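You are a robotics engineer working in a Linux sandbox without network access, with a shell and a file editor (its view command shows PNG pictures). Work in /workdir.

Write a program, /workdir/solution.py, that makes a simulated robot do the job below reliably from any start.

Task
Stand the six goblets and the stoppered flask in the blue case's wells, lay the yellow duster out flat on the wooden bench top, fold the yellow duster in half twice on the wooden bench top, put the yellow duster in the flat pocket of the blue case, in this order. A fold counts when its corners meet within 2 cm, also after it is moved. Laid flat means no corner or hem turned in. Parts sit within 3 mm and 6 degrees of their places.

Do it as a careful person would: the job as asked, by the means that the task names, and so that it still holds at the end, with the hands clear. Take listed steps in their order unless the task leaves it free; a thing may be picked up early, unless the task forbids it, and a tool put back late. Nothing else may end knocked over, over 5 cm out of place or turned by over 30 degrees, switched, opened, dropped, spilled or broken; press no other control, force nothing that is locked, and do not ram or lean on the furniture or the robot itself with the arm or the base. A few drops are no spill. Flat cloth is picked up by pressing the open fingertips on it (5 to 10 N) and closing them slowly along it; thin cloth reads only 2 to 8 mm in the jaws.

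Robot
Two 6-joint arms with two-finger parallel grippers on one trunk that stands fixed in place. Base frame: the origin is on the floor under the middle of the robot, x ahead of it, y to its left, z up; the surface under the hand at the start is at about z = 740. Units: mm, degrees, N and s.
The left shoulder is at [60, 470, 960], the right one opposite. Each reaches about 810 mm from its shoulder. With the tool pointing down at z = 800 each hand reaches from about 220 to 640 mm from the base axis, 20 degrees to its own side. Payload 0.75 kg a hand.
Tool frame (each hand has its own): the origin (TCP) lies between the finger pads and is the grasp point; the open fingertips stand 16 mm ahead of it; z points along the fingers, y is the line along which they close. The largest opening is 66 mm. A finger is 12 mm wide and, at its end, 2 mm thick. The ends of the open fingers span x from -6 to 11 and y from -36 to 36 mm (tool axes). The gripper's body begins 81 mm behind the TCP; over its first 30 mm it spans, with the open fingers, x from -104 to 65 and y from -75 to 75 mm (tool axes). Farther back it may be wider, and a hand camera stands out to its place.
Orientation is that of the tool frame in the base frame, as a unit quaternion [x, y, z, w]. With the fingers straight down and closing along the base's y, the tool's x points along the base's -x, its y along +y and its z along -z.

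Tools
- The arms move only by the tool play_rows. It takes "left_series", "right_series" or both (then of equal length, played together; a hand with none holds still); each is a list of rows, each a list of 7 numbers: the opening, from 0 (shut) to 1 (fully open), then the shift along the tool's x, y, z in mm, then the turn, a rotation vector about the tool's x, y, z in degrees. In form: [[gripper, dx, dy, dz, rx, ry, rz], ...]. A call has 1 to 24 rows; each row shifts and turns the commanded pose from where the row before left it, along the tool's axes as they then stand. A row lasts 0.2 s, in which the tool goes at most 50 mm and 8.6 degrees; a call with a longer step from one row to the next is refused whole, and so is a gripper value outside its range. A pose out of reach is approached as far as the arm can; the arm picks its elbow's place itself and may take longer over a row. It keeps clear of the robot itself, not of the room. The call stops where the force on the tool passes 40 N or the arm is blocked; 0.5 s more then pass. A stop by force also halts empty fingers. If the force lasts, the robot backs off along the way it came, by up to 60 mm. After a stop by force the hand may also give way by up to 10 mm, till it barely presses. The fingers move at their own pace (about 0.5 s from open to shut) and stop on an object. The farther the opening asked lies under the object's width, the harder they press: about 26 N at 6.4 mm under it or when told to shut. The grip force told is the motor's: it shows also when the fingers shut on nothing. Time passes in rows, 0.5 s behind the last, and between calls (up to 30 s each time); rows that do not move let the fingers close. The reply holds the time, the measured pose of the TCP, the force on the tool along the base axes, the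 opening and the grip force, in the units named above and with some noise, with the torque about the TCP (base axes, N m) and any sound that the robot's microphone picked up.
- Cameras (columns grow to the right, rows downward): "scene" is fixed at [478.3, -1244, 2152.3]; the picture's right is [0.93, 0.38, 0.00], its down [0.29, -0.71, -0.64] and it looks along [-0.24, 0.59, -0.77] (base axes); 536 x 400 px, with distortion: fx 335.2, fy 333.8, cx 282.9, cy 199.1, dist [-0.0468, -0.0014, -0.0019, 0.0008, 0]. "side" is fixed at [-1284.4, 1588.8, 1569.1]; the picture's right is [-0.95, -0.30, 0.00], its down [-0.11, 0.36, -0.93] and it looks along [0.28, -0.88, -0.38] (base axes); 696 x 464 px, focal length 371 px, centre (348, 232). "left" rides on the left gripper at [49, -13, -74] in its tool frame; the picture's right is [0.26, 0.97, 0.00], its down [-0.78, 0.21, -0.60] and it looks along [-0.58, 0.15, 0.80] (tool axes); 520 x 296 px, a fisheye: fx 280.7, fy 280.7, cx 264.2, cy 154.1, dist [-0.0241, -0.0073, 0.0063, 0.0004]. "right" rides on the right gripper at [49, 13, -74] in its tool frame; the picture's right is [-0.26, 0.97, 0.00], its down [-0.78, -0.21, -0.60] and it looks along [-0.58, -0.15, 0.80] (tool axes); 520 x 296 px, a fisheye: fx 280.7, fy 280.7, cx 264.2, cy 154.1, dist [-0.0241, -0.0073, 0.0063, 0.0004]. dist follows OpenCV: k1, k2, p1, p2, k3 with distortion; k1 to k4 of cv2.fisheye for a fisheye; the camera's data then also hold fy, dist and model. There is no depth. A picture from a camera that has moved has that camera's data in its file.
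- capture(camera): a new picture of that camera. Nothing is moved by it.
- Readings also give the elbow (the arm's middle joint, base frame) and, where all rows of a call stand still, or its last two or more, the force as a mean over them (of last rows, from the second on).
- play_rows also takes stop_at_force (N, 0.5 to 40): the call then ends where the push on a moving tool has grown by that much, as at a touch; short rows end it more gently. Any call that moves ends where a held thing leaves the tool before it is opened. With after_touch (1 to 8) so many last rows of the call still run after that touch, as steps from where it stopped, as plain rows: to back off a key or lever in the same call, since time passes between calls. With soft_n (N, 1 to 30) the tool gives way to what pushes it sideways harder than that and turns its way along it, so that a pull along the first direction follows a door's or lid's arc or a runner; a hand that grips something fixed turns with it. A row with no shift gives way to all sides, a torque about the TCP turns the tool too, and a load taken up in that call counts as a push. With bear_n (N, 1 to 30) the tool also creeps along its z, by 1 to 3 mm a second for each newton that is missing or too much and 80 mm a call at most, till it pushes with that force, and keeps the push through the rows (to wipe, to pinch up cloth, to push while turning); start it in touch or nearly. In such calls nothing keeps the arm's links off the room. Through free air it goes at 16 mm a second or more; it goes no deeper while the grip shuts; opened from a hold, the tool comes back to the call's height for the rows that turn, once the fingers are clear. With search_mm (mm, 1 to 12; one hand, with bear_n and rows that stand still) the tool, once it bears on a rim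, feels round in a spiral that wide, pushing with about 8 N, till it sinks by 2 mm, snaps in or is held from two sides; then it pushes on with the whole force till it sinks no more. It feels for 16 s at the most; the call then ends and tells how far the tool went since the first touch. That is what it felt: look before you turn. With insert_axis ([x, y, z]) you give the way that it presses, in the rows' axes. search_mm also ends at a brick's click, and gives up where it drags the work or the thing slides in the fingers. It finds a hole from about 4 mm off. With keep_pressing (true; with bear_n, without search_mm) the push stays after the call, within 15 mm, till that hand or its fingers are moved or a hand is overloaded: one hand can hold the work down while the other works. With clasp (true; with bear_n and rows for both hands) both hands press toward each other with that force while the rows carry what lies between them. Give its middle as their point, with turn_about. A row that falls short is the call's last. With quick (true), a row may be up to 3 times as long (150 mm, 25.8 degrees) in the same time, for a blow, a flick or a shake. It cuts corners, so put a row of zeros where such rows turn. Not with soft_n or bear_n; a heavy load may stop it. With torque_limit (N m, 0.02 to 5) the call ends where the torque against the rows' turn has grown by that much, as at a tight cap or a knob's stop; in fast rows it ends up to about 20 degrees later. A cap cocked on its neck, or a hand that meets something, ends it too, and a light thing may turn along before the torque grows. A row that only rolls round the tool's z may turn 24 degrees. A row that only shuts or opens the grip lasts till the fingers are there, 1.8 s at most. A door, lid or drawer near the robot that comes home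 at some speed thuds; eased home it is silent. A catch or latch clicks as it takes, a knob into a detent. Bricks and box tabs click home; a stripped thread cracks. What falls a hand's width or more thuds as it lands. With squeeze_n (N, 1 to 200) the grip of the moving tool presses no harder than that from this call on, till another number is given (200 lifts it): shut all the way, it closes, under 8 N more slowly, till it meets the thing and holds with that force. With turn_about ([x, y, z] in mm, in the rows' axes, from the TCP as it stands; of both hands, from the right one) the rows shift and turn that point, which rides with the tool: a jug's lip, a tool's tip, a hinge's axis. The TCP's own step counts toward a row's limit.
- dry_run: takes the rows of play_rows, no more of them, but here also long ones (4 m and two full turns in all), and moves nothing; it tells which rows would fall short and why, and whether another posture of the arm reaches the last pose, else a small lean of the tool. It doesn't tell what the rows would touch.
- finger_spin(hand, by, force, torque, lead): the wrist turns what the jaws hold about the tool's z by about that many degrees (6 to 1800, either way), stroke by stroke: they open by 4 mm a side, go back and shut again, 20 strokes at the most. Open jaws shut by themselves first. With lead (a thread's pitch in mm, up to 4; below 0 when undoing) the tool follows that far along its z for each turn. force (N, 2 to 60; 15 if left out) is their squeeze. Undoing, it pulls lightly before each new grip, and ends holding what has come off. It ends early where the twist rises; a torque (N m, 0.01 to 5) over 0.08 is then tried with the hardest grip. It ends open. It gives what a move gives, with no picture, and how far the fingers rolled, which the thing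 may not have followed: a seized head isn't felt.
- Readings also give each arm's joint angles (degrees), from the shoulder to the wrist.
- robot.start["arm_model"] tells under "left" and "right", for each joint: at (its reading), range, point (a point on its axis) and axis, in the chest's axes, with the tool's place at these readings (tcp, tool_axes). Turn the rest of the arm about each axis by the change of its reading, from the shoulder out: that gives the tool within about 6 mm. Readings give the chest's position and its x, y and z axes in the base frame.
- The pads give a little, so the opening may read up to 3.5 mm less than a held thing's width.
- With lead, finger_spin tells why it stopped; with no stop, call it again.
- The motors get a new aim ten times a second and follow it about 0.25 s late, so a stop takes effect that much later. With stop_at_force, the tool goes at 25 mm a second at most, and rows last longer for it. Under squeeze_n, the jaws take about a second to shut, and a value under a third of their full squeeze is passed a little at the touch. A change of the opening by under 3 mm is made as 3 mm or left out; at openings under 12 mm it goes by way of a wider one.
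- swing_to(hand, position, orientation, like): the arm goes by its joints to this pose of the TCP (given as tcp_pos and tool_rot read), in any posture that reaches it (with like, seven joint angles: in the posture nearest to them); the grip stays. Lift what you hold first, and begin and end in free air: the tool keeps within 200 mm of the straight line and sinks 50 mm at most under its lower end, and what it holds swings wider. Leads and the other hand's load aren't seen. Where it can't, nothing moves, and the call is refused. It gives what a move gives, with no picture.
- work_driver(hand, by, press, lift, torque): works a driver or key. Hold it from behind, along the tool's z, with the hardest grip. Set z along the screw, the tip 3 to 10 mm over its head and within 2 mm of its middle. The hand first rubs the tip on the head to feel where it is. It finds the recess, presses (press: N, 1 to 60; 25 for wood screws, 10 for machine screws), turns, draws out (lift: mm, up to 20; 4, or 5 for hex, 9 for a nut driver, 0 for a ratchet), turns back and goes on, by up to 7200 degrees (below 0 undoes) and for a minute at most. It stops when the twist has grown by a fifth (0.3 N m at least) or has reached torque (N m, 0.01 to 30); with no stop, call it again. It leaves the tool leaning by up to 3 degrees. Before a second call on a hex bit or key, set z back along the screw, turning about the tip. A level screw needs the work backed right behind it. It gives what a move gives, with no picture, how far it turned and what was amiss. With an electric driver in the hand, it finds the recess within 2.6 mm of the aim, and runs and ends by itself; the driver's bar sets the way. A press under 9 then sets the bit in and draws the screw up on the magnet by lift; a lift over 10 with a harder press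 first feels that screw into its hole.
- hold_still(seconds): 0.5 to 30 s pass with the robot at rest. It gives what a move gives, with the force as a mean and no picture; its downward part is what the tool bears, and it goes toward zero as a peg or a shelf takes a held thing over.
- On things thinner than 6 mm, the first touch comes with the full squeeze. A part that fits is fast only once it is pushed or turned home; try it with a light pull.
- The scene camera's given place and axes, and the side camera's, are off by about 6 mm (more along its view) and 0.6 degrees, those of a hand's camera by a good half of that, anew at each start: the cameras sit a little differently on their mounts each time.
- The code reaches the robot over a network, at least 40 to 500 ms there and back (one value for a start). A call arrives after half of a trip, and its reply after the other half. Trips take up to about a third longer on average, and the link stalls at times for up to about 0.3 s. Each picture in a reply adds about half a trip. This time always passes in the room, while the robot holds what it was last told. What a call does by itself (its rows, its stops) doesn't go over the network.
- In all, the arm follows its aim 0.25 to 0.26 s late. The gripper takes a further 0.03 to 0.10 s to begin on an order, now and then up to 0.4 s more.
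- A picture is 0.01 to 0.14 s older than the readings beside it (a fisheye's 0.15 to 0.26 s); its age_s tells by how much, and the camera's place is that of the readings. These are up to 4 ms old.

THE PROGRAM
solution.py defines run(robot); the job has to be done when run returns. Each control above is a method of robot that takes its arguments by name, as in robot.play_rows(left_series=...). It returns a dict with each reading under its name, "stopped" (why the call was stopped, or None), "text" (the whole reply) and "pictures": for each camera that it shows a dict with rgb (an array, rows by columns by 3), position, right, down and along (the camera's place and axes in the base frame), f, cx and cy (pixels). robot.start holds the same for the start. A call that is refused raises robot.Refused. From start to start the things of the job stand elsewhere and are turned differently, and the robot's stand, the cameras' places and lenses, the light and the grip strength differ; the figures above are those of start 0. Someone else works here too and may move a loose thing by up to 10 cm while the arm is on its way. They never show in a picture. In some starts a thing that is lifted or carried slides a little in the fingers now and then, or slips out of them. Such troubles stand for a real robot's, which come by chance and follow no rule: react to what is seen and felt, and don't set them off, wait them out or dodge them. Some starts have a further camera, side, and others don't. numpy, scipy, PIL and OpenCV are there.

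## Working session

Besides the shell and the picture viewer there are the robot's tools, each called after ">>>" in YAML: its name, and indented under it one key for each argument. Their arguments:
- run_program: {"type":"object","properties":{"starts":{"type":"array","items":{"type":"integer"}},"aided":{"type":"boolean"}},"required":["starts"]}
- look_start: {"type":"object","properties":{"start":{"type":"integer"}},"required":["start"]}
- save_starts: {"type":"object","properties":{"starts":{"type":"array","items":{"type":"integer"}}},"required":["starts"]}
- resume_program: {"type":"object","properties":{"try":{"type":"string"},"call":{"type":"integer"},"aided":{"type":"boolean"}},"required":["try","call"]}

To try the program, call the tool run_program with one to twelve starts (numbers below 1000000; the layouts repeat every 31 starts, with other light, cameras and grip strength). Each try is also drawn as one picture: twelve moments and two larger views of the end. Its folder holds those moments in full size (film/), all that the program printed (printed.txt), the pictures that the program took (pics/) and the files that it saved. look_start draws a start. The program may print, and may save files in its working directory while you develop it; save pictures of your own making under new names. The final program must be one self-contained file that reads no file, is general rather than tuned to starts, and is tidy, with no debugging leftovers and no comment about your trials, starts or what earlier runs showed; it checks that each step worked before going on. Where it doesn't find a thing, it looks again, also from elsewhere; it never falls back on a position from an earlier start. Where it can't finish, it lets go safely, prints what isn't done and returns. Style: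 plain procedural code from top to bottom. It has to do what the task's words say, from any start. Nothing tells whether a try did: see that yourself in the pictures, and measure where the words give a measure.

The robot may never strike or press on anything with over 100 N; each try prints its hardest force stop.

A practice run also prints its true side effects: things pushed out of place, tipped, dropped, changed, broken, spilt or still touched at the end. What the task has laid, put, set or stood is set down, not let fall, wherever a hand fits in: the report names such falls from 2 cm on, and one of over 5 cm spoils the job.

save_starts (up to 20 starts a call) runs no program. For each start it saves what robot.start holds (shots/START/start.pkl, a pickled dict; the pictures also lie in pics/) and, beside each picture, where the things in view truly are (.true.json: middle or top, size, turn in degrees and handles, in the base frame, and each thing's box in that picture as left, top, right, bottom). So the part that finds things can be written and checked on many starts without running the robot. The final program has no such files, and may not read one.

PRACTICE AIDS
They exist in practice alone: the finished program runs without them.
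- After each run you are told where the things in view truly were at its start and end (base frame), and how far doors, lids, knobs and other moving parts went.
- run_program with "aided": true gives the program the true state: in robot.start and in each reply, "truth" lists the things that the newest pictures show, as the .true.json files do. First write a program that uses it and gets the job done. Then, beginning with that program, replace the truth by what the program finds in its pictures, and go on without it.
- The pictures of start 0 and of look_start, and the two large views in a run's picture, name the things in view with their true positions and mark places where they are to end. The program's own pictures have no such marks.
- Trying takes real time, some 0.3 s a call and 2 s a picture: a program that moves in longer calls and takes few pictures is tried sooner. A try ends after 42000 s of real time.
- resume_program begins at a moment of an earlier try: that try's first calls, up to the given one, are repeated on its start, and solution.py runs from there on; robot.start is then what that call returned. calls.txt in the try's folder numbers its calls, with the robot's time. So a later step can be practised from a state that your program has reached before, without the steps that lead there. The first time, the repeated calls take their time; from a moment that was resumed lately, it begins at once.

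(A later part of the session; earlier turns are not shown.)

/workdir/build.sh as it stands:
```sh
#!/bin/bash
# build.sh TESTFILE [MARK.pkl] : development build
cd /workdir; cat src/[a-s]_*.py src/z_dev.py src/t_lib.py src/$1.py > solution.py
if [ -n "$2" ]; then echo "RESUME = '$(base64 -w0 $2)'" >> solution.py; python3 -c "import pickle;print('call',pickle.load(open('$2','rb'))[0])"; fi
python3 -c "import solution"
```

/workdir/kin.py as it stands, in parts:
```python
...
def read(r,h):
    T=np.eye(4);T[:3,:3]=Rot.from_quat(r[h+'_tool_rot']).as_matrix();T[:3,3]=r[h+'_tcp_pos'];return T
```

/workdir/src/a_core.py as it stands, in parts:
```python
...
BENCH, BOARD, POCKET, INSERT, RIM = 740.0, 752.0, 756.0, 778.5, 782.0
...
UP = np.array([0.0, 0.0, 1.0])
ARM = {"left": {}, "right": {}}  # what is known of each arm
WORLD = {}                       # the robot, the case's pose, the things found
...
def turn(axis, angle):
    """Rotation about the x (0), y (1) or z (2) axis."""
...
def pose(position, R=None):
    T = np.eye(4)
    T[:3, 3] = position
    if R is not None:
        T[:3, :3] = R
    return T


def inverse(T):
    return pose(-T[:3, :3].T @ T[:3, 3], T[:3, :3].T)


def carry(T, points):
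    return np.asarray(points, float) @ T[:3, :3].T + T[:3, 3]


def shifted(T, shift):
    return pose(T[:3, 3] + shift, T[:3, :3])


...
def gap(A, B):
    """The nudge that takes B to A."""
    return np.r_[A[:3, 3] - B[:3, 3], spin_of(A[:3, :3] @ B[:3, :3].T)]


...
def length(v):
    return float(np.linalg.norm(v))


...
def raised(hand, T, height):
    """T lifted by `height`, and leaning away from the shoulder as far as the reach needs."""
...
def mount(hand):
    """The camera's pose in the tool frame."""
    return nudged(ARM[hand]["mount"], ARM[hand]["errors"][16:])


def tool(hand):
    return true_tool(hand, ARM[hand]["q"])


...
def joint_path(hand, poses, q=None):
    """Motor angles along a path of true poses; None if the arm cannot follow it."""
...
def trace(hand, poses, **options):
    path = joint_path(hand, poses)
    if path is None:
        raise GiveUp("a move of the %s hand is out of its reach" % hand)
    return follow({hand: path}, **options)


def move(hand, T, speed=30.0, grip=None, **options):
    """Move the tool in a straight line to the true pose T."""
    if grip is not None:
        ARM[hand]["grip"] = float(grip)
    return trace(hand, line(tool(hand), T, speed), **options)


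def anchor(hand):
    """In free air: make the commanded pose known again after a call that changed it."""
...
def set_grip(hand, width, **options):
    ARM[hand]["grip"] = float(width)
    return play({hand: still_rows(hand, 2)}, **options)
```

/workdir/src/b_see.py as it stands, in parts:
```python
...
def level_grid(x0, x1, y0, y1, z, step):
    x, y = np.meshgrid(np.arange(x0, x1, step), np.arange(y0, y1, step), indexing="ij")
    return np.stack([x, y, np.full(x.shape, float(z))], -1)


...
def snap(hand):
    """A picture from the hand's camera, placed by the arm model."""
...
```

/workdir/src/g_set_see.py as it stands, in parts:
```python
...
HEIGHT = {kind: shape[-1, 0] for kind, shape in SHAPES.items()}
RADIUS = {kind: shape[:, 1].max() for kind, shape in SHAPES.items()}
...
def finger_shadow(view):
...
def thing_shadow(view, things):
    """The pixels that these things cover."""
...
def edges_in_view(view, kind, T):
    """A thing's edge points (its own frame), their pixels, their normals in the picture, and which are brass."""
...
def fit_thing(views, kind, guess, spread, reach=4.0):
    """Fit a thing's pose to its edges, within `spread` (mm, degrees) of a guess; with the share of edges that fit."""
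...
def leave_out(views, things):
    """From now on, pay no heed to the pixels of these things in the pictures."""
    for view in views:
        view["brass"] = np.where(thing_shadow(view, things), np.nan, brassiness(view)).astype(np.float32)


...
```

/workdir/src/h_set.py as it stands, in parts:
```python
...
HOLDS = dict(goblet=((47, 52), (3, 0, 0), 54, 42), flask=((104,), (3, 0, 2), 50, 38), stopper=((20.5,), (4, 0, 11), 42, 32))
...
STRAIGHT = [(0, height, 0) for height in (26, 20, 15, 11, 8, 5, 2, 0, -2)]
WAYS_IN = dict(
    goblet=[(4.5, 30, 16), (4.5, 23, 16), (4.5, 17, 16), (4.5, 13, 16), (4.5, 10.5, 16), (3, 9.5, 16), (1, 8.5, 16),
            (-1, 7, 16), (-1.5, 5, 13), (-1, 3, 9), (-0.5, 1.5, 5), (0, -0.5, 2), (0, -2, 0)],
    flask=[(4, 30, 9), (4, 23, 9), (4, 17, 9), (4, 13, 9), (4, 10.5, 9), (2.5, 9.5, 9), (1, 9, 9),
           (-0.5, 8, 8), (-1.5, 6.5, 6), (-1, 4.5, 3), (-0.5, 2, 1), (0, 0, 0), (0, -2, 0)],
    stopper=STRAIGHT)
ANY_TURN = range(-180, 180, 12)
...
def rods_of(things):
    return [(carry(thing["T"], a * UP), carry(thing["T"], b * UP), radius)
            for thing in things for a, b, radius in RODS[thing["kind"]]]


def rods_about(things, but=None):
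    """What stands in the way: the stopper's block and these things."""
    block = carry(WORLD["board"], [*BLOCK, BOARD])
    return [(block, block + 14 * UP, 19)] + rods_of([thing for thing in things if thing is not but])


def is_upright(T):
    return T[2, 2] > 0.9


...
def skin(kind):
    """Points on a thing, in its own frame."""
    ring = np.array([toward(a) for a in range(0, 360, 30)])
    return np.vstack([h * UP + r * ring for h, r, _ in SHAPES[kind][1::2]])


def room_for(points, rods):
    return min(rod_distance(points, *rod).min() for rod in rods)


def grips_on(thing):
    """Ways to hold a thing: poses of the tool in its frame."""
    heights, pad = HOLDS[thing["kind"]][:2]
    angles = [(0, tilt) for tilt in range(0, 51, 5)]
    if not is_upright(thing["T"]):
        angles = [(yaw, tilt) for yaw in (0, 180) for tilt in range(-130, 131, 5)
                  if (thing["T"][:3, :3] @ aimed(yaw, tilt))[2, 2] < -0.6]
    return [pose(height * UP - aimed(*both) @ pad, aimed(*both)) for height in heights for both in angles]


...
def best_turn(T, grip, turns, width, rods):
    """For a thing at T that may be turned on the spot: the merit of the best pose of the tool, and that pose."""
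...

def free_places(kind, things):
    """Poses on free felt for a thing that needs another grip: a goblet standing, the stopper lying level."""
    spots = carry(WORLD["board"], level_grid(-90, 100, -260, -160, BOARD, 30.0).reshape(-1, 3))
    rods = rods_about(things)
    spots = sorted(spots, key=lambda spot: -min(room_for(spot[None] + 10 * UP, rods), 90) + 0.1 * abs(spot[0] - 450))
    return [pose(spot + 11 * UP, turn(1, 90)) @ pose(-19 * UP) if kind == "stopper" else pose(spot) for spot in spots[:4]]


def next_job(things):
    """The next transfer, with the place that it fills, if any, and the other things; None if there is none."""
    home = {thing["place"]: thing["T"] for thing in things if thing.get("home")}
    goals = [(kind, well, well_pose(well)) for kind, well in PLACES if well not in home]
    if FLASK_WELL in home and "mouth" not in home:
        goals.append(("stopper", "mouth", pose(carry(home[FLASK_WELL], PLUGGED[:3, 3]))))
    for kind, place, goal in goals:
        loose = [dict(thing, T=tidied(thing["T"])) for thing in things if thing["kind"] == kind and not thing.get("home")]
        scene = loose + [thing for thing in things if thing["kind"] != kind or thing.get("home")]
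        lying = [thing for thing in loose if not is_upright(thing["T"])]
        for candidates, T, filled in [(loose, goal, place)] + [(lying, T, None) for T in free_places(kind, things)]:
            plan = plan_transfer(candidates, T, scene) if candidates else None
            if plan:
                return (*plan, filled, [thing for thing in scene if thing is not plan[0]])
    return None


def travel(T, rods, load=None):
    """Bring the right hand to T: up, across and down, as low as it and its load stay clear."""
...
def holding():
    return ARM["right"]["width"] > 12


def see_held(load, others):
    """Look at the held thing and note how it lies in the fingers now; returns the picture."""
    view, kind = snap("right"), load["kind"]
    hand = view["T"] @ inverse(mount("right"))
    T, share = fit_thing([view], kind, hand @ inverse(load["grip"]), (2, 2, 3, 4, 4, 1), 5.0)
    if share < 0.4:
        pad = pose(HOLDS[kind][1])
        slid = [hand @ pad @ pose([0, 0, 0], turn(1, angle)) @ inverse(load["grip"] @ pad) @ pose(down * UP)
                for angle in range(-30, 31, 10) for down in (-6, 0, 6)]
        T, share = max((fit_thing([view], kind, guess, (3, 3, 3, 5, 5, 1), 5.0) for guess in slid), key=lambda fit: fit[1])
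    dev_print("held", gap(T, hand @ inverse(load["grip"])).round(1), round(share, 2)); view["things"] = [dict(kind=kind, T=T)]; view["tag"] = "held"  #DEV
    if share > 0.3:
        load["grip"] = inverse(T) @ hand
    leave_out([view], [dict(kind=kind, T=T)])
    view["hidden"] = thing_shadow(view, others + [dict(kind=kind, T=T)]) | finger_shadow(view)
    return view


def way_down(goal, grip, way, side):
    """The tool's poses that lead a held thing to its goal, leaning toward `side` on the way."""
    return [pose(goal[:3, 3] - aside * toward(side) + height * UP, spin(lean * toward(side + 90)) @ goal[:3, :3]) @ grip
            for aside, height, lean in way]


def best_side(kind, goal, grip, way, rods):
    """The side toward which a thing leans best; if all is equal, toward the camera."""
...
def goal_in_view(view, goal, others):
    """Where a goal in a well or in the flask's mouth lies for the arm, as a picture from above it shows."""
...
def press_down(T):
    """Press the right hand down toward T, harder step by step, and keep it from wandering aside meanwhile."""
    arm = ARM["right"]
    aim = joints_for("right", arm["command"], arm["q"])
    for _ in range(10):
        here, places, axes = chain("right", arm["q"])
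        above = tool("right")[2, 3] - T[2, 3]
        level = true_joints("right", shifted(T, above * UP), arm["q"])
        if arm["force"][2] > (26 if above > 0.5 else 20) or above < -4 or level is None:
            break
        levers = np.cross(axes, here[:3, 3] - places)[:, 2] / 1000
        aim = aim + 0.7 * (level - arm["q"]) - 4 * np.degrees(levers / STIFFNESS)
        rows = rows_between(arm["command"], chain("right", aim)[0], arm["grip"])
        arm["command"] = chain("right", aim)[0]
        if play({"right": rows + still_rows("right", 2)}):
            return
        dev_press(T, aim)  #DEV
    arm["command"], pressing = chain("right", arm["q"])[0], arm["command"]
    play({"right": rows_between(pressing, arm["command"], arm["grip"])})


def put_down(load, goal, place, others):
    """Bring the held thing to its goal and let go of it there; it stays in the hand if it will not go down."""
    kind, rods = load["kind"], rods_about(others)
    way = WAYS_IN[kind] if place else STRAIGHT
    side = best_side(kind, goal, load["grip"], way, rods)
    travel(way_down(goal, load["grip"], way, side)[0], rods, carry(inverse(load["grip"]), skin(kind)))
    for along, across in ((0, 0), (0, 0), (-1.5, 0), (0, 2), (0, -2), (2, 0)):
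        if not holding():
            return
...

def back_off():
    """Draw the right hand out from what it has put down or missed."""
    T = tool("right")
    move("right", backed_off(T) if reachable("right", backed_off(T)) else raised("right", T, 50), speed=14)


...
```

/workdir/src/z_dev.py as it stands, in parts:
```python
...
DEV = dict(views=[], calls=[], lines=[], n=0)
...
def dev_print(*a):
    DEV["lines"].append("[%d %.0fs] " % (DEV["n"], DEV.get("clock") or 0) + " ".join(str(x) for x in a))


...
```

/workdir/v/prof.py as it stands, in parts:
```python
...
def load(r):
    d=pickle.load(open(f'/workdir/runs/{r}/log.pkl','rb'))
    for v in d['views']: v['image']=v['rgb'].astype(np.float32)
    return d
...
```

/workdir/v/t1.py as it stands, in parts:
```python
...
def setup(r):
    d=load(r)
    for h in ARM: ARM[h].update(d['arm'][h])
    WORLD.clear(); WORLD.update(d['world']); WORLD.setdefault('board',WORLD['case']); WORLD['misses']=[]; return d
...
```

View /workdir/v/a.png

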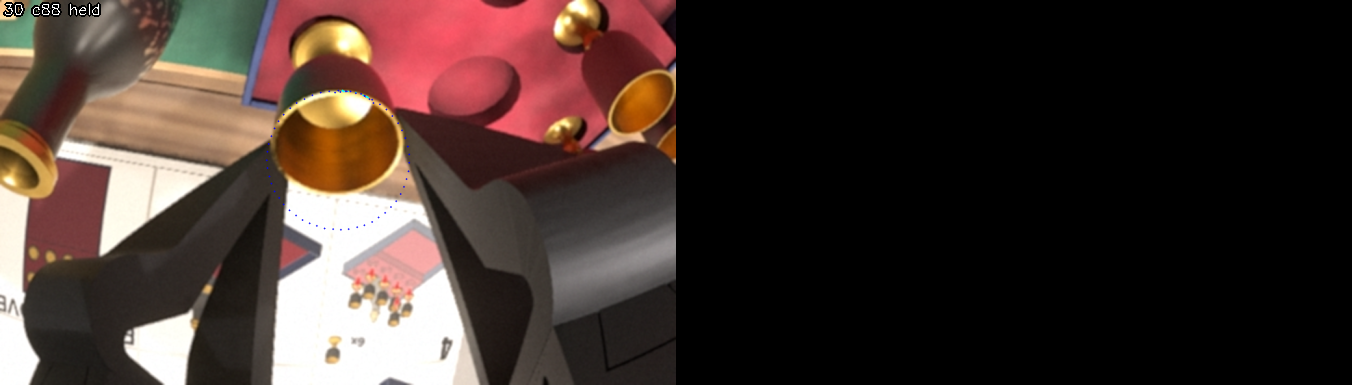

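```bash
cd /workdir && python3 - <<'EOF'
s=open('src/h_set.py').read()
a=s.index('def see_held('); b=s.index('def way_down(')
s=s[:a]+'''def see_held(load, others):
    """Look at the held thing and note how it lies in the fingers now; returns the picture."""
    view, kind = snap("right"), load["kind"]
    hand, pad = view["T"] @ inverse(mount("right")), pose(HOLDS[kind][1])
    held = hand @ inverse(load["grip"])

    def fit(guess, spread):
        T, share = fit_thing([view], kind, guess, spread, 5.0)
        return T, share * min(len(edges_in_view(view, kind, T)[0]) / len(edges_in_view(view, kind, held)[0]), 1)

    T, share = fit(held, (2, 2, 3, 4, 4, 1))
    if share < 0.4:
        slid = max((fit(hand @ pad @ pose([0, 0, 0], turn(1, angle)) @ inverse(load["grip"] @ pad) @ pose(down * UP),
                        (3, 3, 3, 5, 5, 1)) for angle in range(-30, 31, 10) for down in (-6, 0, 6)), key=lambda found: found[1])
        T, share = slid if slid[1] > max(share + 0.15, 0.42) else (T if share > 0.33 else held, share)
    dev_print("held", gap(T, held).round(1), round(share, 2)); view["things"] = [dict(kind=kind, T=T)]; view["tag"] = "held"  #DEV
    load["grip"] = inverse(T) @ hand
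    leave_out([view], [dict(kind=kind, T=T)])
    view["hidden"] = thing_shadow(view, others + [dict(kind=kind, T=T)]) | finger_shadow(view)
    return view


'''+s[b:]
a=s.index('def put_down('); b=s.index('def back_off(')
s=s[:a]+'''def bring_over(load, goal, way, rods):
    """Carry the held thing to where its way down begins; returns the side toward which it leans."""
    side = best_side(load["kind"], goal, load["grip"], way, rods)
    travel(way_down(goal, load["grip"], way, side)[0], rods, carry(inverse(load["grip"]), skin(load["kind"])))
    return side


def put_down(load, goal, place, others):
    """Bring the held thing to its goal and let go of it there; it stays in the hand if it will not go down."""
    kind, rods = load["kind"], rods_about(others)
    way = WAYS_IN[kind] if place else STRAIGHT
    side = bring_over(load, goal, way, rods)
    for along, across in ((0, 0), (0, 0), (-1.5, 0), (0, 2), (0, -2), (2, 0)):
        if not holding():
            return
        grip, view = load["grip"], see_held(load, others)
        spot = goal_in_view(view, goal, others) if place else goal[:3, 3]
        poses = way_down(pose(spot + turn(2, side) @ [along, across, 0], goal[:3, :3]), load["grip"], way, side)
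        if length(gap(grip, load["grip"])[3:]) > 8 or joint_path("right", poses) is None:
            _, leave = best_turn(goal, load["grip"], ANY_TURN, HOLDS[kind][3], rods)
            if leave is None:
                return
            goal = leave @ inverse(load["grip"])
            side = bring_over(load, goal, way, rods)
            continue
        dev_print(" side", side, "aim", (spot - goal[:3, 3]).round(1), along, across)  #DEV
        why = trace("right", poses, rest=1)
        above = (tool("right") @ inverse(load["grip"]))[2, 3] - spot[2]
        dev_print(" down", ((tool("right") @ inverse(load["grip"]))[:3, 3] - spot) @ turn(2, side), ARM["right"]["force"], ARM["right"]["width"])  #DEV
        if above < (8 if place == "mouth" else 3.5) and not why:
            if place == "mouth":
                press_down(shifted(poses[-1], 2 * UP))
            WORLD["seated"] += [place] * holding()
            WORLD["rods"] = rods + rods_of([dict(kind=kind, T=goal)])
            load.clear()
            set_grip("right", HOLDS[kind][3])
            return
        if why:
            move("right", raised("right", tool("right"), 12))
            anchor("right")
        move("right", poses[0], speed=8, rest=1)
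        if above > 15:
            return


def set_aside(load, others):
    """Put a held thing that did not go into its place down on free felt, standing or else lying."""
    for spot in free_places(load["kind"], others):
        _, leave = best_turn(spot, load["grip"], ANY_TURN, HOLDS[load["kind"]][3], rods_about(others))
        if leave is not None:
            return put_down(load, leave @ inverse(load["grip"]), None, others)


'''+s[b:]
a=s.index('def free_places('); b=s.index('def next_job(')
s=s[:a]+'''def free_places(kind, things):
    """Poses on free felt for a thing that needs another grip: standing, then lying level on either side."""
    spots = carry(WORLD["board"], level_grid(-90, 100, -260, -160, BOARD, 30.0).reshape(-1, 3))
    rods = rods_about(things)
    spots = sorted(spots, key=lambda spot: -min(room_for(spot[None] + 10 * UP, rods), 90) + 0.1 * abs(spot[0] - 450))[:3]
    lying = [pose(spot + RADIUS[kind] * UP, turn(1, 90) @ turn(2, roll)) @ pose(-HEIGHT[kind] / 2 * UP)
             for spot in spots for roll in (0, 180)]
    return [pose(spot) for spot in spots] + lying


'''+s[b:]
s=s.replace('''    heights, pad = HOLDS[thing["kind"]][:2]
    angles = [(0, tilt) for tilt in range(0, 51, 5)]
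    if not is_upright(thing["T"]):
''','''    heights, pad = HOLDS[thing["kind"]][:2]
    angles = [(0, tilt) for tilt in range(0, 51, 5)]
    if not is_upright(thing["T"]):
        pad = np.maximum(pad, (0, 0, 6))
''')
s=s.replace('''        if arm["force"][2] > (26 if above > 0.5 else 20) or above < -4 or level is None:''','''        if arm["force"][2] > 25 or above < -3 and arm["force"][2] > 18 or level is None:''')
open('src/h_set.py','w').write(s)
EOF
./build.sh t_set; cd v; cat > t7.py <<'EOF'
from t1 import *
d=setup('039_start1'); WORLD['in vain']=[]
v=d['views'][45]; WORLD['case']=v['case']; things=v['things']
DEV['lines'].clear(); t0=time.time()
j=next_job(things); print(time.time()-t0); print("\n".join(DEV['lines']))
g=[t for t in things if not is_upright(t['T'])][0]
for yaw in range(0,360,30):
  for x,y in ((409,-324),(330,-260),(500,-260)):
    g['T']=pose([x,y,768],turn(2,yaw)@turn(1,88))@pose(-30*UP)
    DEV['lines'].clear(); t0=time.time(); j=next_job(things); print(yaw,x,'%.1fs'%(time.time()-t0),len(DEV['lines']),DEV['lines'][0].split(']',1)[1][:40], '|', [l for l in DEV['lines'] if 'goblet' in l][-1:][0][12:].replace('array','') if any('goblet' in l for l in DEV['lines']) else None)
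EOF
python3 t7.py | cut -c1-200
```

```text
2.06374454498291
[0 0s] plan -10.5 ['goblet', (array([ 437., -316.,  772.]), 9, 31), (array([ 499., -140.,  826.]), 60, 60)]
0 409 2.4s 1  plan -9.9 ['goblet', (array([ 436., -32 | -9.9 ['goblet', (([ 436., -324.,  773.]), 0, 28), (([ 499., -140.,  826.]), 60, 60)]
0 330 2.4s 1  plan -9.5 ['goblet', (array([ 358., -26 | -9.5 ['goblet', (([ 358., -260.,  772.]), 0, 33), (([ 499., -140.,  826.]), 60, 55)]
0 500 22.1s 5  plan -inf None | -12.6 ['goblet', (([ 512., -260.,  773.]), -180, 17), (([ 351., -365.,  774.]), 84, 15)]
30 409 2.3s 1  plan -21.4 ['goblet', (array([ 431., -3 | -21.4 ['goblet', (([ 431., -311.,  774.]), 30, 8), (([ 495., -137.,  824.]), 0, 80)]
30 330 2.2s 1  plan -9.1 ['goblet', (array([ 354., -24 | -9.1 ['goblet', (([ 354., -246.,  772.]), 30, 33), (([ 499., -140.,  826.]), 60, 55)]
30 500 21.2s 5  plan -inf None | -11.0 ['goblet', (([ 521., -248.,  775.]), 30, 12), (([ 361., -377.,  775.]), -84, 10)]
60 409 2.3s 1  plan -9.6 ['goblet', (array([ 423., -30 | -9.6 ['goblet', (([ 423., -300.,  772.]), 60, 33), (([ 499., -140.,  826.]), 60, 55)]
60 330 2.3s 1  plan -9.3 ['goblet', (array([ 344., -23 | -9.3 ['goblet', (([ 344., -236.,  772.]), 60, 33), (([ 499., -140.,  826.]), 60, 55)]
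60 500 21.4s 5  plan -inf None | -12.6 ['goblet', (([ 506., -250.,  773.]), -120, 22), (([ 351., -365.,  774.]), 84, 20)]
90 409 2.4s 1  plan -10.0 ['goblet', (array([ 409., -2 | -10.0 ['goblet', (([ 409., -296.,  772.]), 90, 33), (([ 499., -140.,  826.]), 60, 55)]
90 330 2.5s 1  plan -9.1 ['goblet', (array([ 330., -23 | -9.1 ['goblet', (([ 330., -232.,  771.]), 90, 43), (([ 499., -139.,  826.]), 60, 45)]
90 500 50.8s 11  plan -inf None | None
120 409 2.3s 1  plan -10.4 ['goblet', (array([ 395., -3 | -10.4 ['goblet', (([ 395., -300.,  772.]), -240, 33), (([ 499., -140.,  826.]), 60, 55)]
120 330 2.3s 1  plan -10.0 ['goblet', (array([ 316., -2 | -10.0 ['goblet', (([ 316., -236.,  772.]), -240, 33), (([ 499., -140.,  826.]), 60, 55)]
120 500 2.4s 1  plan -11.0 ['goblet', (array([ 486., -2 | -11.0 ['goblet', (([ 486., -236.,  772.]), -240, 38), (([ 499., -139.,  826.]), 60, 50)]
150 409 2.3s 1  plan -10.0 ['goblet', (array([ 385., -3 | -10.0 ['goblet', (([ 385., -310.,  771.]), -210, 43), (([ 499., -139.,  826.]), 60, 45)]
150 330 2.3s 1  plan -9.2 ['goblet', (array([ 310., -24 | -9.2 ['goblet', (([ 310., -248.,  770.]), -210, 48), (([ 500., -138.,  822.]), 60, 40)]
150 500 2.3s 1  plan -10.5 ['goblet', (array([ 476., -2 | -10.5 ['goblet', (([ 476., -246.,  772.]), -210, 33), (([ 499., -140.,  826.]), 60, 55)]
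180 409 2.2s 1  plan -15.6 ['goblet', (array([ 382., -3 | -15.6 ['goblet', (([ 382., -324.,  773.]), -180, 28), (([ 499., -140.,  826.]), 60, 60)]
180 330 2.3s 1  plan -9.8 ['goblet', (array([ 302., -26 | -9.8 ['goblet', (([ 302., -260.,  771.]), -180, 48), (([ 500., -138.,  827.]), 60, 40)]
180 500 2.3s 1  plan -11.0 ['goblet', (array([ 472., -2 | -11.0 ['goblet', (([ 472., -260.,  771.]), -180, 43), (([ 499., -139.,  826.]), 60, 45)]
210 409 22.2s 5  plan -inf None | -11.4 ['goblet', (([ 395., -332.,  772.]), 30, 32), (([ 278., -233.,  773.]), 0, 30)]
210 330 2.2s 1  plan -25.9 ['goblet', (array([ 308., -2 | -25.9 ['goblet', (([ 308., -273.,  774.]), -150, 8), (([ 495., -137.,  824.]), 0, 80)]
210 500 5.0s 2  plan -inf None | -19.8 ['goblet', (([ 481., -271.,  775.]), 30, 23), (([ 391., -327.,  804.]), -36, 65)]
240 409 2.3s 1  plan -8.5 ['goblet', (array([ 395., -34 | -8.5 ['goblet', (([ 395., -349.,  771.]), -120, 48), (([ 500., -138.,  827.]), 60, 40)]
240 330 2.3s 1  plan -23.8 ['goblet', (array([ 317., -2 | -23.8 ['goblet', (([ 317., -282.,  775.]), -120, 3), (([ 495., -137.,  824.]), 0, 85)]
240 500 2.3s 1  plan -8.4 ['goblet', (array([ 486., -28 | -8.4 ['goblet', (([ 486., -285.,  771.]), -120, 48), (([ 500., -138.,  827.]), 60, 40)]
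270 409 2.3s 1  plan -8.1 ['goblet', (array([ 409., -35 | -8.1 ['goblet', (([ 409., -352.,  771.]), -90, 48), (([ 500., -138.,  827.]), 60, 40)]
270 330 2.3s 1  plan -8.3 ['goblet', (array([ 330., -28 | -8.3 ['goblet', (([ 330., -288.,  771.]), -90, 48), (([ 500., -138.,  827.]), 60, 40)]
270 500 2.3s 1  plan -10.1 ['goblet', (array([ 500., -2 | -10.1 ['goblet', (([ 500., -288.,  772.]), -90, 33), (([ 499., -140.,  826.]), 60, 55)]
300 409 2.3s 1  plan -7.8 ['goblet', (array([ 423., -34 | -7.8 ['goblet', (([ 423., -349.,  771.]), -60, 48), (([ 500., -138.,  827.]), 60, 40)]
300 330 2.3s 1  plan -8.0 ['goblet', (array([ 344., -28 | -8.0 ['goblet', (([ 344., -285.,  771.]), -60, 48), (([ 500., -138.,  827.]), 60, 40)]
300 500 2.3s 1  plan -10.3 ['goblet', (array([ 509., -2 | -10.3 ['goblet', (([ 509., -275.,  775.]), -240, 33), (([ 497., -143.,  816.]), -120, 55)]
330 409 2.4s 1  plan -7.5 ['goblet', (array([ 434., -33 | -7.5 ['goblet', (([ 434., -338.,  771.]), -30, 48), (([ 500., -138.,  827.]), 60, 40)]
330 330 2.4s 1  plan -9.2 ['goblet', (array([ 354., -27 | -9.2 ['goblet', (([ 354., -274.,  771.]), -30, 43), (([ 499., -139.,  826.]), 60, 45)]
330 500 46.3s 11  plan -inf None | None
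```

```bash
cd /workdir
cat src/d_cloth_see.py src/e_cloth.py
```

```text
# ---------------------------------------------------------------- seeing the duster

MAP_ORIGIN = np.array([180.0, -300.0])
MAP_SHAPE = (640, 1060)


def yellowness(view):
    """Over 1 where a pixel shows the duster, about 0 on the bench."""
    r, g, b = np.moveaxis(cv2.GaussianBlur(view["image"], (0, 0), 0.7) + 6, -1, 0)
    hue = np.log(g / b) - 0.9 * np.log(r / g)
    wood = (np.abs(hue - 0.08) < 0.17) & (r > 1.1 * g) & (g > 1.1 * b) & (g > 60) & (r < 255)
    base, redness = (np.median(hue[wood]), np.median((r / g)[wood])) if wood.sum() > 500 else (0.06, 1.22)
    unclipped = np.where(r > 255, np.maximum(r, np.minimum(g, 240) * redness), r)
    score = (np.log(g / b) - 0.9 * np.log(unclipped / g) - base) / 0.2
    score = np.maximum(score, np.where(b < 0.96 * g, (g - 238) / 15, 0))
    return np.where((r > 0.95 * g) & (g > 35), np.minimum(score, 2), 0).astype(np.float32)


def map_points(cells):
    return np.asarray(cells, float) + MAP_ORIGIN


def bench_map(view, z=BENCH + 1):
    """The picture's yellowness on a 1 mm map of the level z; nan where it does not show."""
    x, y = MAP_ORIGIN
    grid = level_grid(x, x + MAP_SHAPE[0], y, y + MAP_SHAPE[1], z, 1.0)
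    pixels = project(view, grid)
    score = np.where(ARM[view["hand"]]["fingers"], np.nan, yellowness(view)).astype(np.float32)
    flat = sample(score, pixels, np.nan)
    eye = view["T"][:3, 3]
    flat[np.hypot(grid[..., 0] - eye[0], grid[..., 1] - eye[1]) > 1.5 * (eye[2] - z)] = np.nan
    return flat


def largest_patch(mask):
    """The largest joined part of a mask, with its holes filled."""
    mask = cv2.morphologyEx(mask.astype(np.uint8), cv2.MORPH_OPEN, disk(1))
    contours, _ = cv2.findContours(mask, cv2.RETR_EXTERNAL, cv2.CHAIN_APPROX_NONE)
    patch = np.zeros(mask.shape, np.uint8)
    if contours:
        cv2.drawContours(patch, [max(contours, key=cv2.contourArea)], -1, 1, -1)
    return patch > 0


def outline_of(patch):
    """Points 1 mm apart round a patch of the map, anticlockwise."""
    contour = max(cv2.findContours(patch.astype(np.uint8), cv2.RETR_EXTERNAL, cv2.CHAIN_APPROX_NONE)[0], key=len)
    points = gaussian_filter1d(map_points(contour[:, 0, ::-1]), 1.0, axis=0, mode="wrap")
    if np.sum(points[:, 0] * np.roll(points[:, 1], -1) - points[:, 1] * np.roll(points[:, 0], -1)) < 0:
        points = points[::-1]
    points = np.vstack([points, points[:1]])
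    run = np.r_[0, np.cumsum(np.linalg.norm(np.diff(points, axis=0), axis=1))]
    return np.stack([np.interp(np.arange(0, run[-1], 1.0), run, column) for column in points.T], 1)


def cross2(a, b):
    return a[..., 0] * b[..., 1] - a[..., 1] * b[..., 0]


def fit_line(points):
    """A point on the line through points, its direction from first to last, and their scatter round it."""
    middle = points.mean(0)
    along = np.linalg.svd(points - middle, full_matrices=False)[2][0]
    along = along * np.sign(along @ (points[-1] - points[0]) + 1e-9)
    return middle, along, float(np.std(cross2(along, points - middle)))


def straight_run(points):
    """How far points go on nearly straight from their first."""
    for n in range(20, len(points), 5):
        middle, along, _ = fit_line(points[:n])
        if np.abs(cross2(along, points[:n] - middle)).max() > 1.6 + 0.015 * n:
            return n - 5
    return len(points)


def find_corners(outline, doubtful):
    """The outline's pointed places, each with its angle, how blunt it is and how far its sides run straight."""
    count, corners = len(outline), []
    before, after = outline - np.roll(outline, 9, 0), np.roll(outline, -9, 0) - outline
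    bend = np.degrees(np.arctan2(cross2(before, after), (before * after).sum(1)))
    for i in np.flatnonzero((bend > 38) & (bend == maximum_filter1d(bend, 17, mode="wrap"))):
        sides = [(i + s * np.arange(4, min(300, count // 2))) % count for s in (1, -1)]
        sides = [side[:np.argmax(np.r_[doubtful[side], True])] for side in sides]
        if doubtful[i] or min(map(len, sides)) < 22:
            continue
        (p, a, rough_a), (q, b, rough_b) = (fit_line(outline[side[:22]]) for side in sides)
        angle = np.degrees(np.arctan2(cross2(a, b), a @ b)) % 360
        if not 25 < angle < 150:
            continue
        at = p + a * cross2(q - p, b) / cross2(a, b)
        corners.append(dict(at=at, tip=outline[i], sides=(a, b), inward=unit(a + b), angle=angle,
                            blunt=np.linalg.norm(outline - at, axis=1).min(), rough=max(rough_a, rough_b),
                            runs=[straight_run(outline[side]) + 4 for side in sides]))
    return corners


def shape_from(flat):
    """The duster as a map shows it, or None."""
    patch = largest_patch(np.nan_to_num(flat) > 1)
    if patch.sum() < 1500:
        return None
    outline = outline_of(patch)
    cells = np.rint(outline - MAP_ORIGIN).astype(int)
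    doubtful = grown(np.isnan(flat) & ~patch, 3)[cells[:, 0], cells[:, 1]]
    return dict(patch=patch, outline=outline, doubtful=doubtful, area=float(patch.sum()),
                middle=map_points(np.argwhere(patch).mean(0)), corners=find_corners(outline, doubtful))


def frame_of(shape):
    """The four-sided figure that fits the duster's outline: its corners, anticlockwise from the near right."""
    points = shape["outline"][~shape["doubtful"] & (shape["outline"][:, 0] > BENCH_EDGE + 6)]
    corners = cv2.boxPoints(cv2.minAreaRect(shape["outline"].astype(np.float32))).astype(float)
    corners = corners[np.argsort([(heading(c - corners.mean(0)) + 180) % 360 for c in corners])]
    for reach in (22, 10, 5):
        lines = []
        for a, b in zip(corners, np.roll(corners, -1, 0)):
            along = (points - a) @ (b - a) / length(b - a) ** 2
            near = points[(along > 0.1) & (along < 0.9) & (np.abs(cross2(unit(b - a), points - a)) < reach)]
            lines.append(fit_line(near)[:2] if len(near) > 0.3 * length(b - a) else (a, unit(b - a)))
        corners = np.array([p + u * cross2(q - p, v) / cross2(u, v) for (p, u), (q, v) in zip(lines[-1:] + lines, lines)])
    return corners


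def steep_view(hand, spot, distance, turned=0.0):
    """A reachable pose that shows a spot of the bench as much from above as the arm can."""
    target = [spot[0], spot[1], BENCH]
    for tilt in range(-20, 41, 5):
        for swing in (0, -30, 30, -60, 60, -90):
            T = viewing_pose(hand, target, bearing(hand, target) + turned + SIDE[hand] * swing, tilt, distance)
            if reachable(hand, T) and length((T[:3, 3] - shoulder(hand))[:2]) > 215:
                return T
    return None


def survey(spot):
    """Map the duster with the left camera, looking again wherever its outline is hidden."""
    flat, shape = np.full(MAP_SHAPE, np.nan, np.float32), None
    for _ in range(5):
        T = steep_view("left", spot, 400)
        if T is None:
            break
        go("left", T, grip=FULL, rest=2)
        new = bench_map(snap("left"))
        flat = np.where(np.isnan(flat), new, flat)
        shape = shape_from(flat)
        if shape is None or shape["doubtful"].sum() < 6:
            break
        hidden = shape["outline"][shape["doubtful"]]
        far = hidden[np.argmax(np.linalg.norm(hidden - spot[:2], axis=1))]
        spot = hidden[np.linalg.norm(hidden - far, axis=1) < 120].mean(0)
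    dev_shape(shape, flat)  #DEV
    return shape


# ---------------------------------------------------------------- handling the duster

PINCH_OPENING = 36.0
PINCH_INSET = 28.0               # from a corner, along its diagonal


def tip_of(hand):
    return carry(tool(hand), FINGERTIP)


def yaw_of(hand):
    return heading(tool(hand)[:2, 1]) - 90


def nearest_yaw(hand, spot, pleat):
    """Of the two yaws that make a pleat along `pleat`, the one that twists the wrist less."""
    ahead = bearing(hand, spot)
    return ahead + wrapped(2 * (pleat - ahead)) / 2


def tips_at(hand, spot, height, yaw, tilt=0.0):
    """The pose with the fingertips `height` over a spot of the bench, tilted as far as the reach needs."""
    tip = np.array([spot[0], spot[1], BENCH + height])
    for t in np.arange(tilt, 91, 2.0):
        R = aimed(yaw, t)
        T = pose(tip - R @ FINGERTIP, R)
        if reachable(hand, T) and reachable(hand, shifted(T, 8 * toward(bearing(hand, tip)))):
            return T
    return None


def leaning(hand, spot, height, yaw, least=0.0):
    """As tips_at, but leaning away from the shoulder whatever the yaw."""
    tip = np.array([spot[0], spot[1], BENCH + height])
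    ahead = bearing(hand, tip)
    for lean in np.arange(least, 91, 2.0):
        R = aimed(ahead, lean) @ turn(2, ahead - yaw)
        T = pose(tip - R @ FINGERTIP, R)
        if reachable(hand, T) and reachable(hand, shifted(T, 8 * toward(ahead))):
            return T
    return None


def together(goals, speed=25.0, n=None, **options):
    """Move the hands at once, each in a straight line to its pose."""
    if any(T is None for T in goals.values()):
        raise GiveUp("the duster is out of reach")
    n = n or max(len(line(tool(hand), T, speed)) for hand, T in goals.items())
    paths = {}
    for hand, T in goals.items():
        q, paths[hand] = ARM[hand]["q"], joint_path(hand, line(tool(hand), T, n=n))
        if paths[hand] is None:
            paths[hand] = list(np.linspace(q, true_joints(hand, T, q), n + 1)[1:])
    return follow(paths, **options)


def board_side():
    """How far to the left the board reaches."""
    return float(carry(WORLD["board"], [[-165, 107, 0], [165, 107, 0]])[:, 1].max())


def holds_cloth(hand):
    return ARM[hand]["grip"] == 0 and ARM[hand]["width"] > 0.7


def pinch_pose(hand, spot, yaw):
    """The pose for a pinch, if the arm reaches it and keeps clear there."""
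    T = tips_at(hand, spot, 4, yaw)
    if T is None or T[2, 2] > -0.7 or clearance(hand, shifted(T, -4 * UP), PINCH_OPENING) < 7:
        return None
    return T


def pinch(hand, T, opening=PINCH_OPENING, force=6):
    """Press the fingertips on the cloth, close them along it and lift a little."""
    if length(tool(hand)[:2, 3] - T[:2, 3]) > 60:
        go(hand, raised(hand, T, np.clip(tool(hand)[2, 3] - T[2, 3], 60, 170)), grip=opening)
    go(hand, raised(hand, T, 40), grip=opening)
    move(hand, T, speed=14)
    press = dict(bear_n=force, insert_axis=(T[:3, :3].T @ -UP).tolist())
    play({hand: still_rows(hand, 6)}, **press)
    dev_print("pinch", hand, carry(T, FINGERTIP).round(), "yaw", round(yaw_of(hand)), "tilt", round(np.degrees(np.arccos(-T[2, 2]))), "down", gap(tool(hand), T).round(1), ARM[hand]["force"])  #DEV
    for _ in range(3):
        widths = np.r_[np.arange(ARM[hand]["width"] - 4, 0, -4), 0, 0, 0]
        if not play({hand: [[w / FULL, 0.05 * (-1) ** k, 0, 0, 0, 0, 0] for k, w in enumerate(widths)]}, **press):
            break
    ARM[hand]["grip"] = 0.0
    dev_print(" shut", gap(tool(hand), T).round(1), "width", ARM[hand]["width"])  #DEV
    move(hand, raised(hand, T, 14), speed=12)
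    anchor(hand)
    return holds_cloth(hand)


def let_go(hands, rise=70.0):
    for hand in hands:
        ARM[hand]["grip"] = 24.0
    play({hand: still_rows(hand, 2) for hand in hands})
    together({hand: raised(hand, tool(hand), rise) for hand in hands}, speed=18)


def smooth_out(shifts, level=BENCH):
    """Let go by pressing the pleats down and opening the fingers, each hand moving by its shift."""
    down = {hand: shifted(tool(hand), (level - 2 - tip_of(hand)[2]) * UP) for hand in shifts}
    together(down, n=2, rest=1)
    dev_print("pressed", [(tip_of(h).round(1), ARM[h]["force"]) for h in shifts])  #DEV
    follow({hand: joint_path(hand, line(T, shifted(T, [*shifts[hand], 0]), n=10)) for hand, T in down.items()},
           grips=np.linspace(8, PINCH_OPENING + 4, 10), rest=2)
    dev_print("spread", [(tip_of(h).round(1), ARM[h]["force"], ARM[h]["width"]) for h in shifts])  #DEV
    together({hand: raised(hand, tool(hand), 70) for hand in shifts}, speed=18)


def drag(spot, shift, swivel=0.0, opening=56.0):
    """Press the left fingertips on the cloth and draw it along the bench, turning it by `swivel`."""
    yaw = nearest_yaw("left", spot, heading(shift) - swivel / 2)
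    T, end = pinch_pose("left", spot, yaw), pinch_pose("left", spot + shift, yaw + swivel)
    if T is None or end is None:
        return False
    go("left", raised("left", T, 45), grip=opening)
    move("left", T, speed=14)
    trace("left", [T] * 5 + line(T, end, n=int(min(length(shift) / 8 + 1, 17))), rest=1,
          bear_n=3, insert_axis=(T[:3, :3].T @ -UP).tolist())
    dev_print("drag", np.round(spot), np.round(shift), round(swivel), "miss", gap(tool("left"), end).round(1), ARM["left"]["force"])  #DEV
    move("left", raised("left", tool("left"), 45), speed=16)
    anchor("left")
    return True


def slide(frame, shift, swivel):
    """Shift and turn the flat duster, pulling it where it follows by itself."""
    middle, way = frame.mean(0), unit(shift)
    aside = np.clip(107 ** 2 * np.radians(swivel) / max(length(shift), 1), -85, 85) * np.array([way[1], -way[0]])
    for ahead in (75, 55, 35, 15):
        arm = ahead * way + aside
        moved = shift + turn(2, swivel)[:2, :2] @ arm - arm
        if (middle + arm + moved)[0] > BENCH_EDGE + 35 and drag(middle + arm, moved, swivel):
            return


def pinch_spot(shape, corner, yaw):
    """The place nearest to a corner where both fingertips stand on the cloth."""
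    depth = cv2.distanceTransform(shape["patch"].astype(np.uint8), cv2.DIST_L2, 5)
    spots = level_grid(-45, 46, -45, 46, 0, 1.0)[..., :2].reshape(-1, 2) + corner["tip"]
    pads = [turn(2, yaw)[:2, :2] @ (x, y * (PINCH_OPENING / 2 + 1)) for x in (-4, 4) for y in (-1, 0, 1)]
    margin = np.min([sample(depth, (spots + pad - MAP_ORIGIN)[:, ::-1]) for pad in pads], axis=0)
    cost = np.linalg.norm(spots - corner["tip"], axis=1) + 4 * np.maximum(6 - margin, 0)
    return spots[cost.argmin()] if margin[cost.argmin()] > 2 else corner["tip"] + 20 * corner["inward"]


def cornerness(corner):
    """From 0 to 1: how much a pointed place looks like one of the cloth's own corners, lying flat."""
    sides = np.minimum(corner["runs"], 130) / 130
    return float(np.exp(-((corner["angle"] - 90) / 28) ** 2 - (corner["blunt"] / 7) ** 2 - (corner["rough"] / 2) ** 2)
                 * (0.3 + 0.45 * sides.min() + 0.25 * sides.max()))


def hem_between(shape, a, b):
    """How far the outline strays from the straight line between two corners, the better way round."""
    outline = shape["outline"]
    i, j = sorted(int(np.linalg.norm(outline - c["tip"], axis=1).argmin()) for c in (a, b))
    off = np.abs(cross2(unit(b["tip"] - a["tip"]), outline - a["tip"]))
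    return min(off[i:j + 1].mean(), np.r_[off[j:], off[:i + 1]].mean())


def plan_pinch(hand, shape, corner, pleat=None, turned=0.0):
    """A pinch near a corner, with its pleat along `pleat` if possible; after it the wrist can turn by `turned`."""
    ahead, plans = bearing(hand, corner["tip"]), []
    pleat = heading(corner["inward"]) if pleat is None else pleat
    for flip in (0, 180):
        for off in (0, -15, 15, -30, 30, -50, 50, -75, 75):
            yaw = ahead + wrapped(pleat + flip + off - ahead)
            bend = max(abs(yaw - ahead), abs(yaw + turned - bearing(hand, (350, 300))))
            if bend < (60 if hand == "right" else 140):
                plans.append((abs(off) + 0.1 * bend, yaw))
    for _, yaw in sorted(plans):
        T = pinch_pose(hand, pinch_spot(shape, corner, yaw), yaw)
        if T is not None:
            return T
    return None


def best_pair(shape):
    """Two pointed places that are likely the ends of one hem: one for the right hand, one for the left."""
    corners = [c for c in shape["corners"] if plan_pinch("left", shape, c) is not None]
    best = (-np.inf, None, None)
    for a in corners:
        near = plan_pinch("right", shape, a) is not None
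        ease = 0.25 if near else 0.2 - length(a["tip"] - shoulder("right")[:2]) / 3000
        for b in corners:
            apart = length(a["tip"] - b["tip"])
            if apart > 90:
                score = (cornerness(a) + cornerness(b) + ease + min(apart, 240) / 200 - max(apart - 275, 0) / 40
                         - min(hem_between(shape, a, b), 30) / 40)
                best = max(best, (score, a, b), key=lambda entry: entry[0])
    return best[1:]


def hand_over(shape, corner):
    """Drag a corner with the left hand to where the right hand can pinch it."""
    goal = np.array([305.0, board_side() + 65])
    if not pinch("left", plan_pinch("left", shape, corner)):
        return let_go(["left"])
    spot, yaw = tip_of("left")[:2], yaw_of("left")
    if length(spot - goal) > 110:
        ahead = bearing("left", goal)
        yaw = ahead + np.clip(wrapped(yaw - ahead) + wrapped(heading(spot - goal) - heading(corner["inward"])), -130, 130)
    together({"left": tips_at("left", goal + 25 * unit(spot - goal), 22, yaw)}, speed=22)
    together({"left": tips_at("left", goal, 5, yaw)}, speed=12)
    let_go(["left"])


def held_line(x, height, span, yaws):
    y = board_side() + np.interp(x, (300, 550), (55, 42))
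    ahead, slack = bearing("right", (x, y)), np.interp(x, (330, 500), (28, 3))
    return {"right": tips_at("right", (x, y), height, np.clip(yaws["right"], ahead - slack, ahead + slack)),
            "left": tips_at("left", (x, y + span), height, yaws["left"])}


def stretch():
    """Draw the left hand outward till the cloth between the hands is taut; returns the span."""
    for _ in range(3):
        before = tip_of("left")
        outward = unit((before - tip_of("right")) * [1, 1, 0])
        play({"left": still_rows("left", 16)}, bear_n=2, insert_axis=(tool("left")[:3, :3].T @ outward).tolist())
        dev_print("stretch", (tip_of("left") - before).round(1), "span", round(length(tip_of("left") - tip_of("right"))), [(ARM[h]["width"], ARM[h]["force"]) for h in ARM])  #DEV
        if length(tip_of("left") - before) < 25:
            break
    span = length(tip_of("left") - tip_of("right"))
    move("left", shifted(tool("left"), -12 * outward))
    anchor("left")
    return span


def take_both(shape, a, b):
    """Pinch one corner with each hand; returns the hands' yaws for a hem held across, or None."""
    turned = wrapped(90 - heading(b["tip"] - a["tip"]))
    poses = {"right": plan_pinch("right", shape, a, 90 - turned), "left": plan_pinch("left", shape, b, 90 - turned, turned)}
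    if any(T is None for T in poses.values()):
        return None
    park("left")
    for hand, T in poses.items():
        if not pinch(hand, T):
            let_go([h for h in ARM if ARM[h]["grip"] == 0])
            return None
    return {"right": np.clip(yaw_of("right") + turned, 45, 95), "left": yaw_of("left") + turned}


def hang(yaws):
    """Lift the duster clear of the bench with both hands and draw it taut; returns the span."""
    span = length(tip_of("left") - tip_of("right"))
    together(held_line(340, 200, span, yaws))
    together(held_line(340, 330, span, yaws))
    return stretch() - 6


def sweep(stations, span, yaws, speed=20.0):
    """Lead the held hem through stations (x, height) in one smooth move."""
    paths = {hand: [] for hand in ARM}
    poses = {hand: tool(hand) for hand in ARM}
    for x, height in stations:
        goals = held_line(x, height, span, yaws)
        if any(T is None for T in goals.values()):
            raise GiveUp("the duster is out of reach")
        n = max(len(line(poses[hand], T, speed)) for hand, T in goals.items())
        for hand, T in goals.items():
            q = paths[hand][-1] if paths[hand] else ARM[hand]["q"]
            paths[hand] += (joint_path(hand, line(poses[hand], T, n=n), q)
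                            or list(np.linspace(q, true_joints(hand, T, q), n + 1)[1:]))
        poses = goals
    return follow(paths)


# How far the hands are ahead of the lower hem, and how high, while hanging cloth comes to lie on the bench.
LAYING = np.array([(0, 258), (37, 226), (86, 188), (158, 122), (218, 58), (242, 21), (258, 5)])


def open_out(shape, a, b, longer=0.0):
    """Lift the duster by two pointed places and lay it down so that its lower hem lies near."""
    yaws = take_both(shape, a, b)
    if yaws is None:
        return
    span = hang(yaws)
    dev_scene(); dev_report("hanging")  #DEV
    sweep([(262, 335)] + [(262 + ahead, height + longer) for ahead, height in LAYING[:4]] + [(425, 70), (410, 28)], span, yaws)
    let_go(list(ARM))


def lay_flat(shape, a, b):
    """Lift the duster by its two near corners and draw it down flat toward the robot."""
    yaws = take_both(shape, a, b)
    if yaws is None:
        return
    span = hang(yaws)
    start = next(x for x in range(580, 400, -4) if all(held_line(x, h, span, yaws)["right"] is not None for h in (300, 258)))
    dev_print("start", start)  #DEV
    sweep([(start, 300)], span, yaws)
    play({hand: still_rows(hand, 4) for hand in ARM})
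    WORLD["held"] = span, yaws; dev_mark("hung")  #DEV
    sweep([(start - ahead, height) for ahead, height in LAYING], span, yaws)
    dev_mark("laid"); dev_scene(); snap("left"); snap("right"); dev_report("laid")  #DEV
    smooth_out({"left": (-22, 5), "right": (-22, -5)})
```

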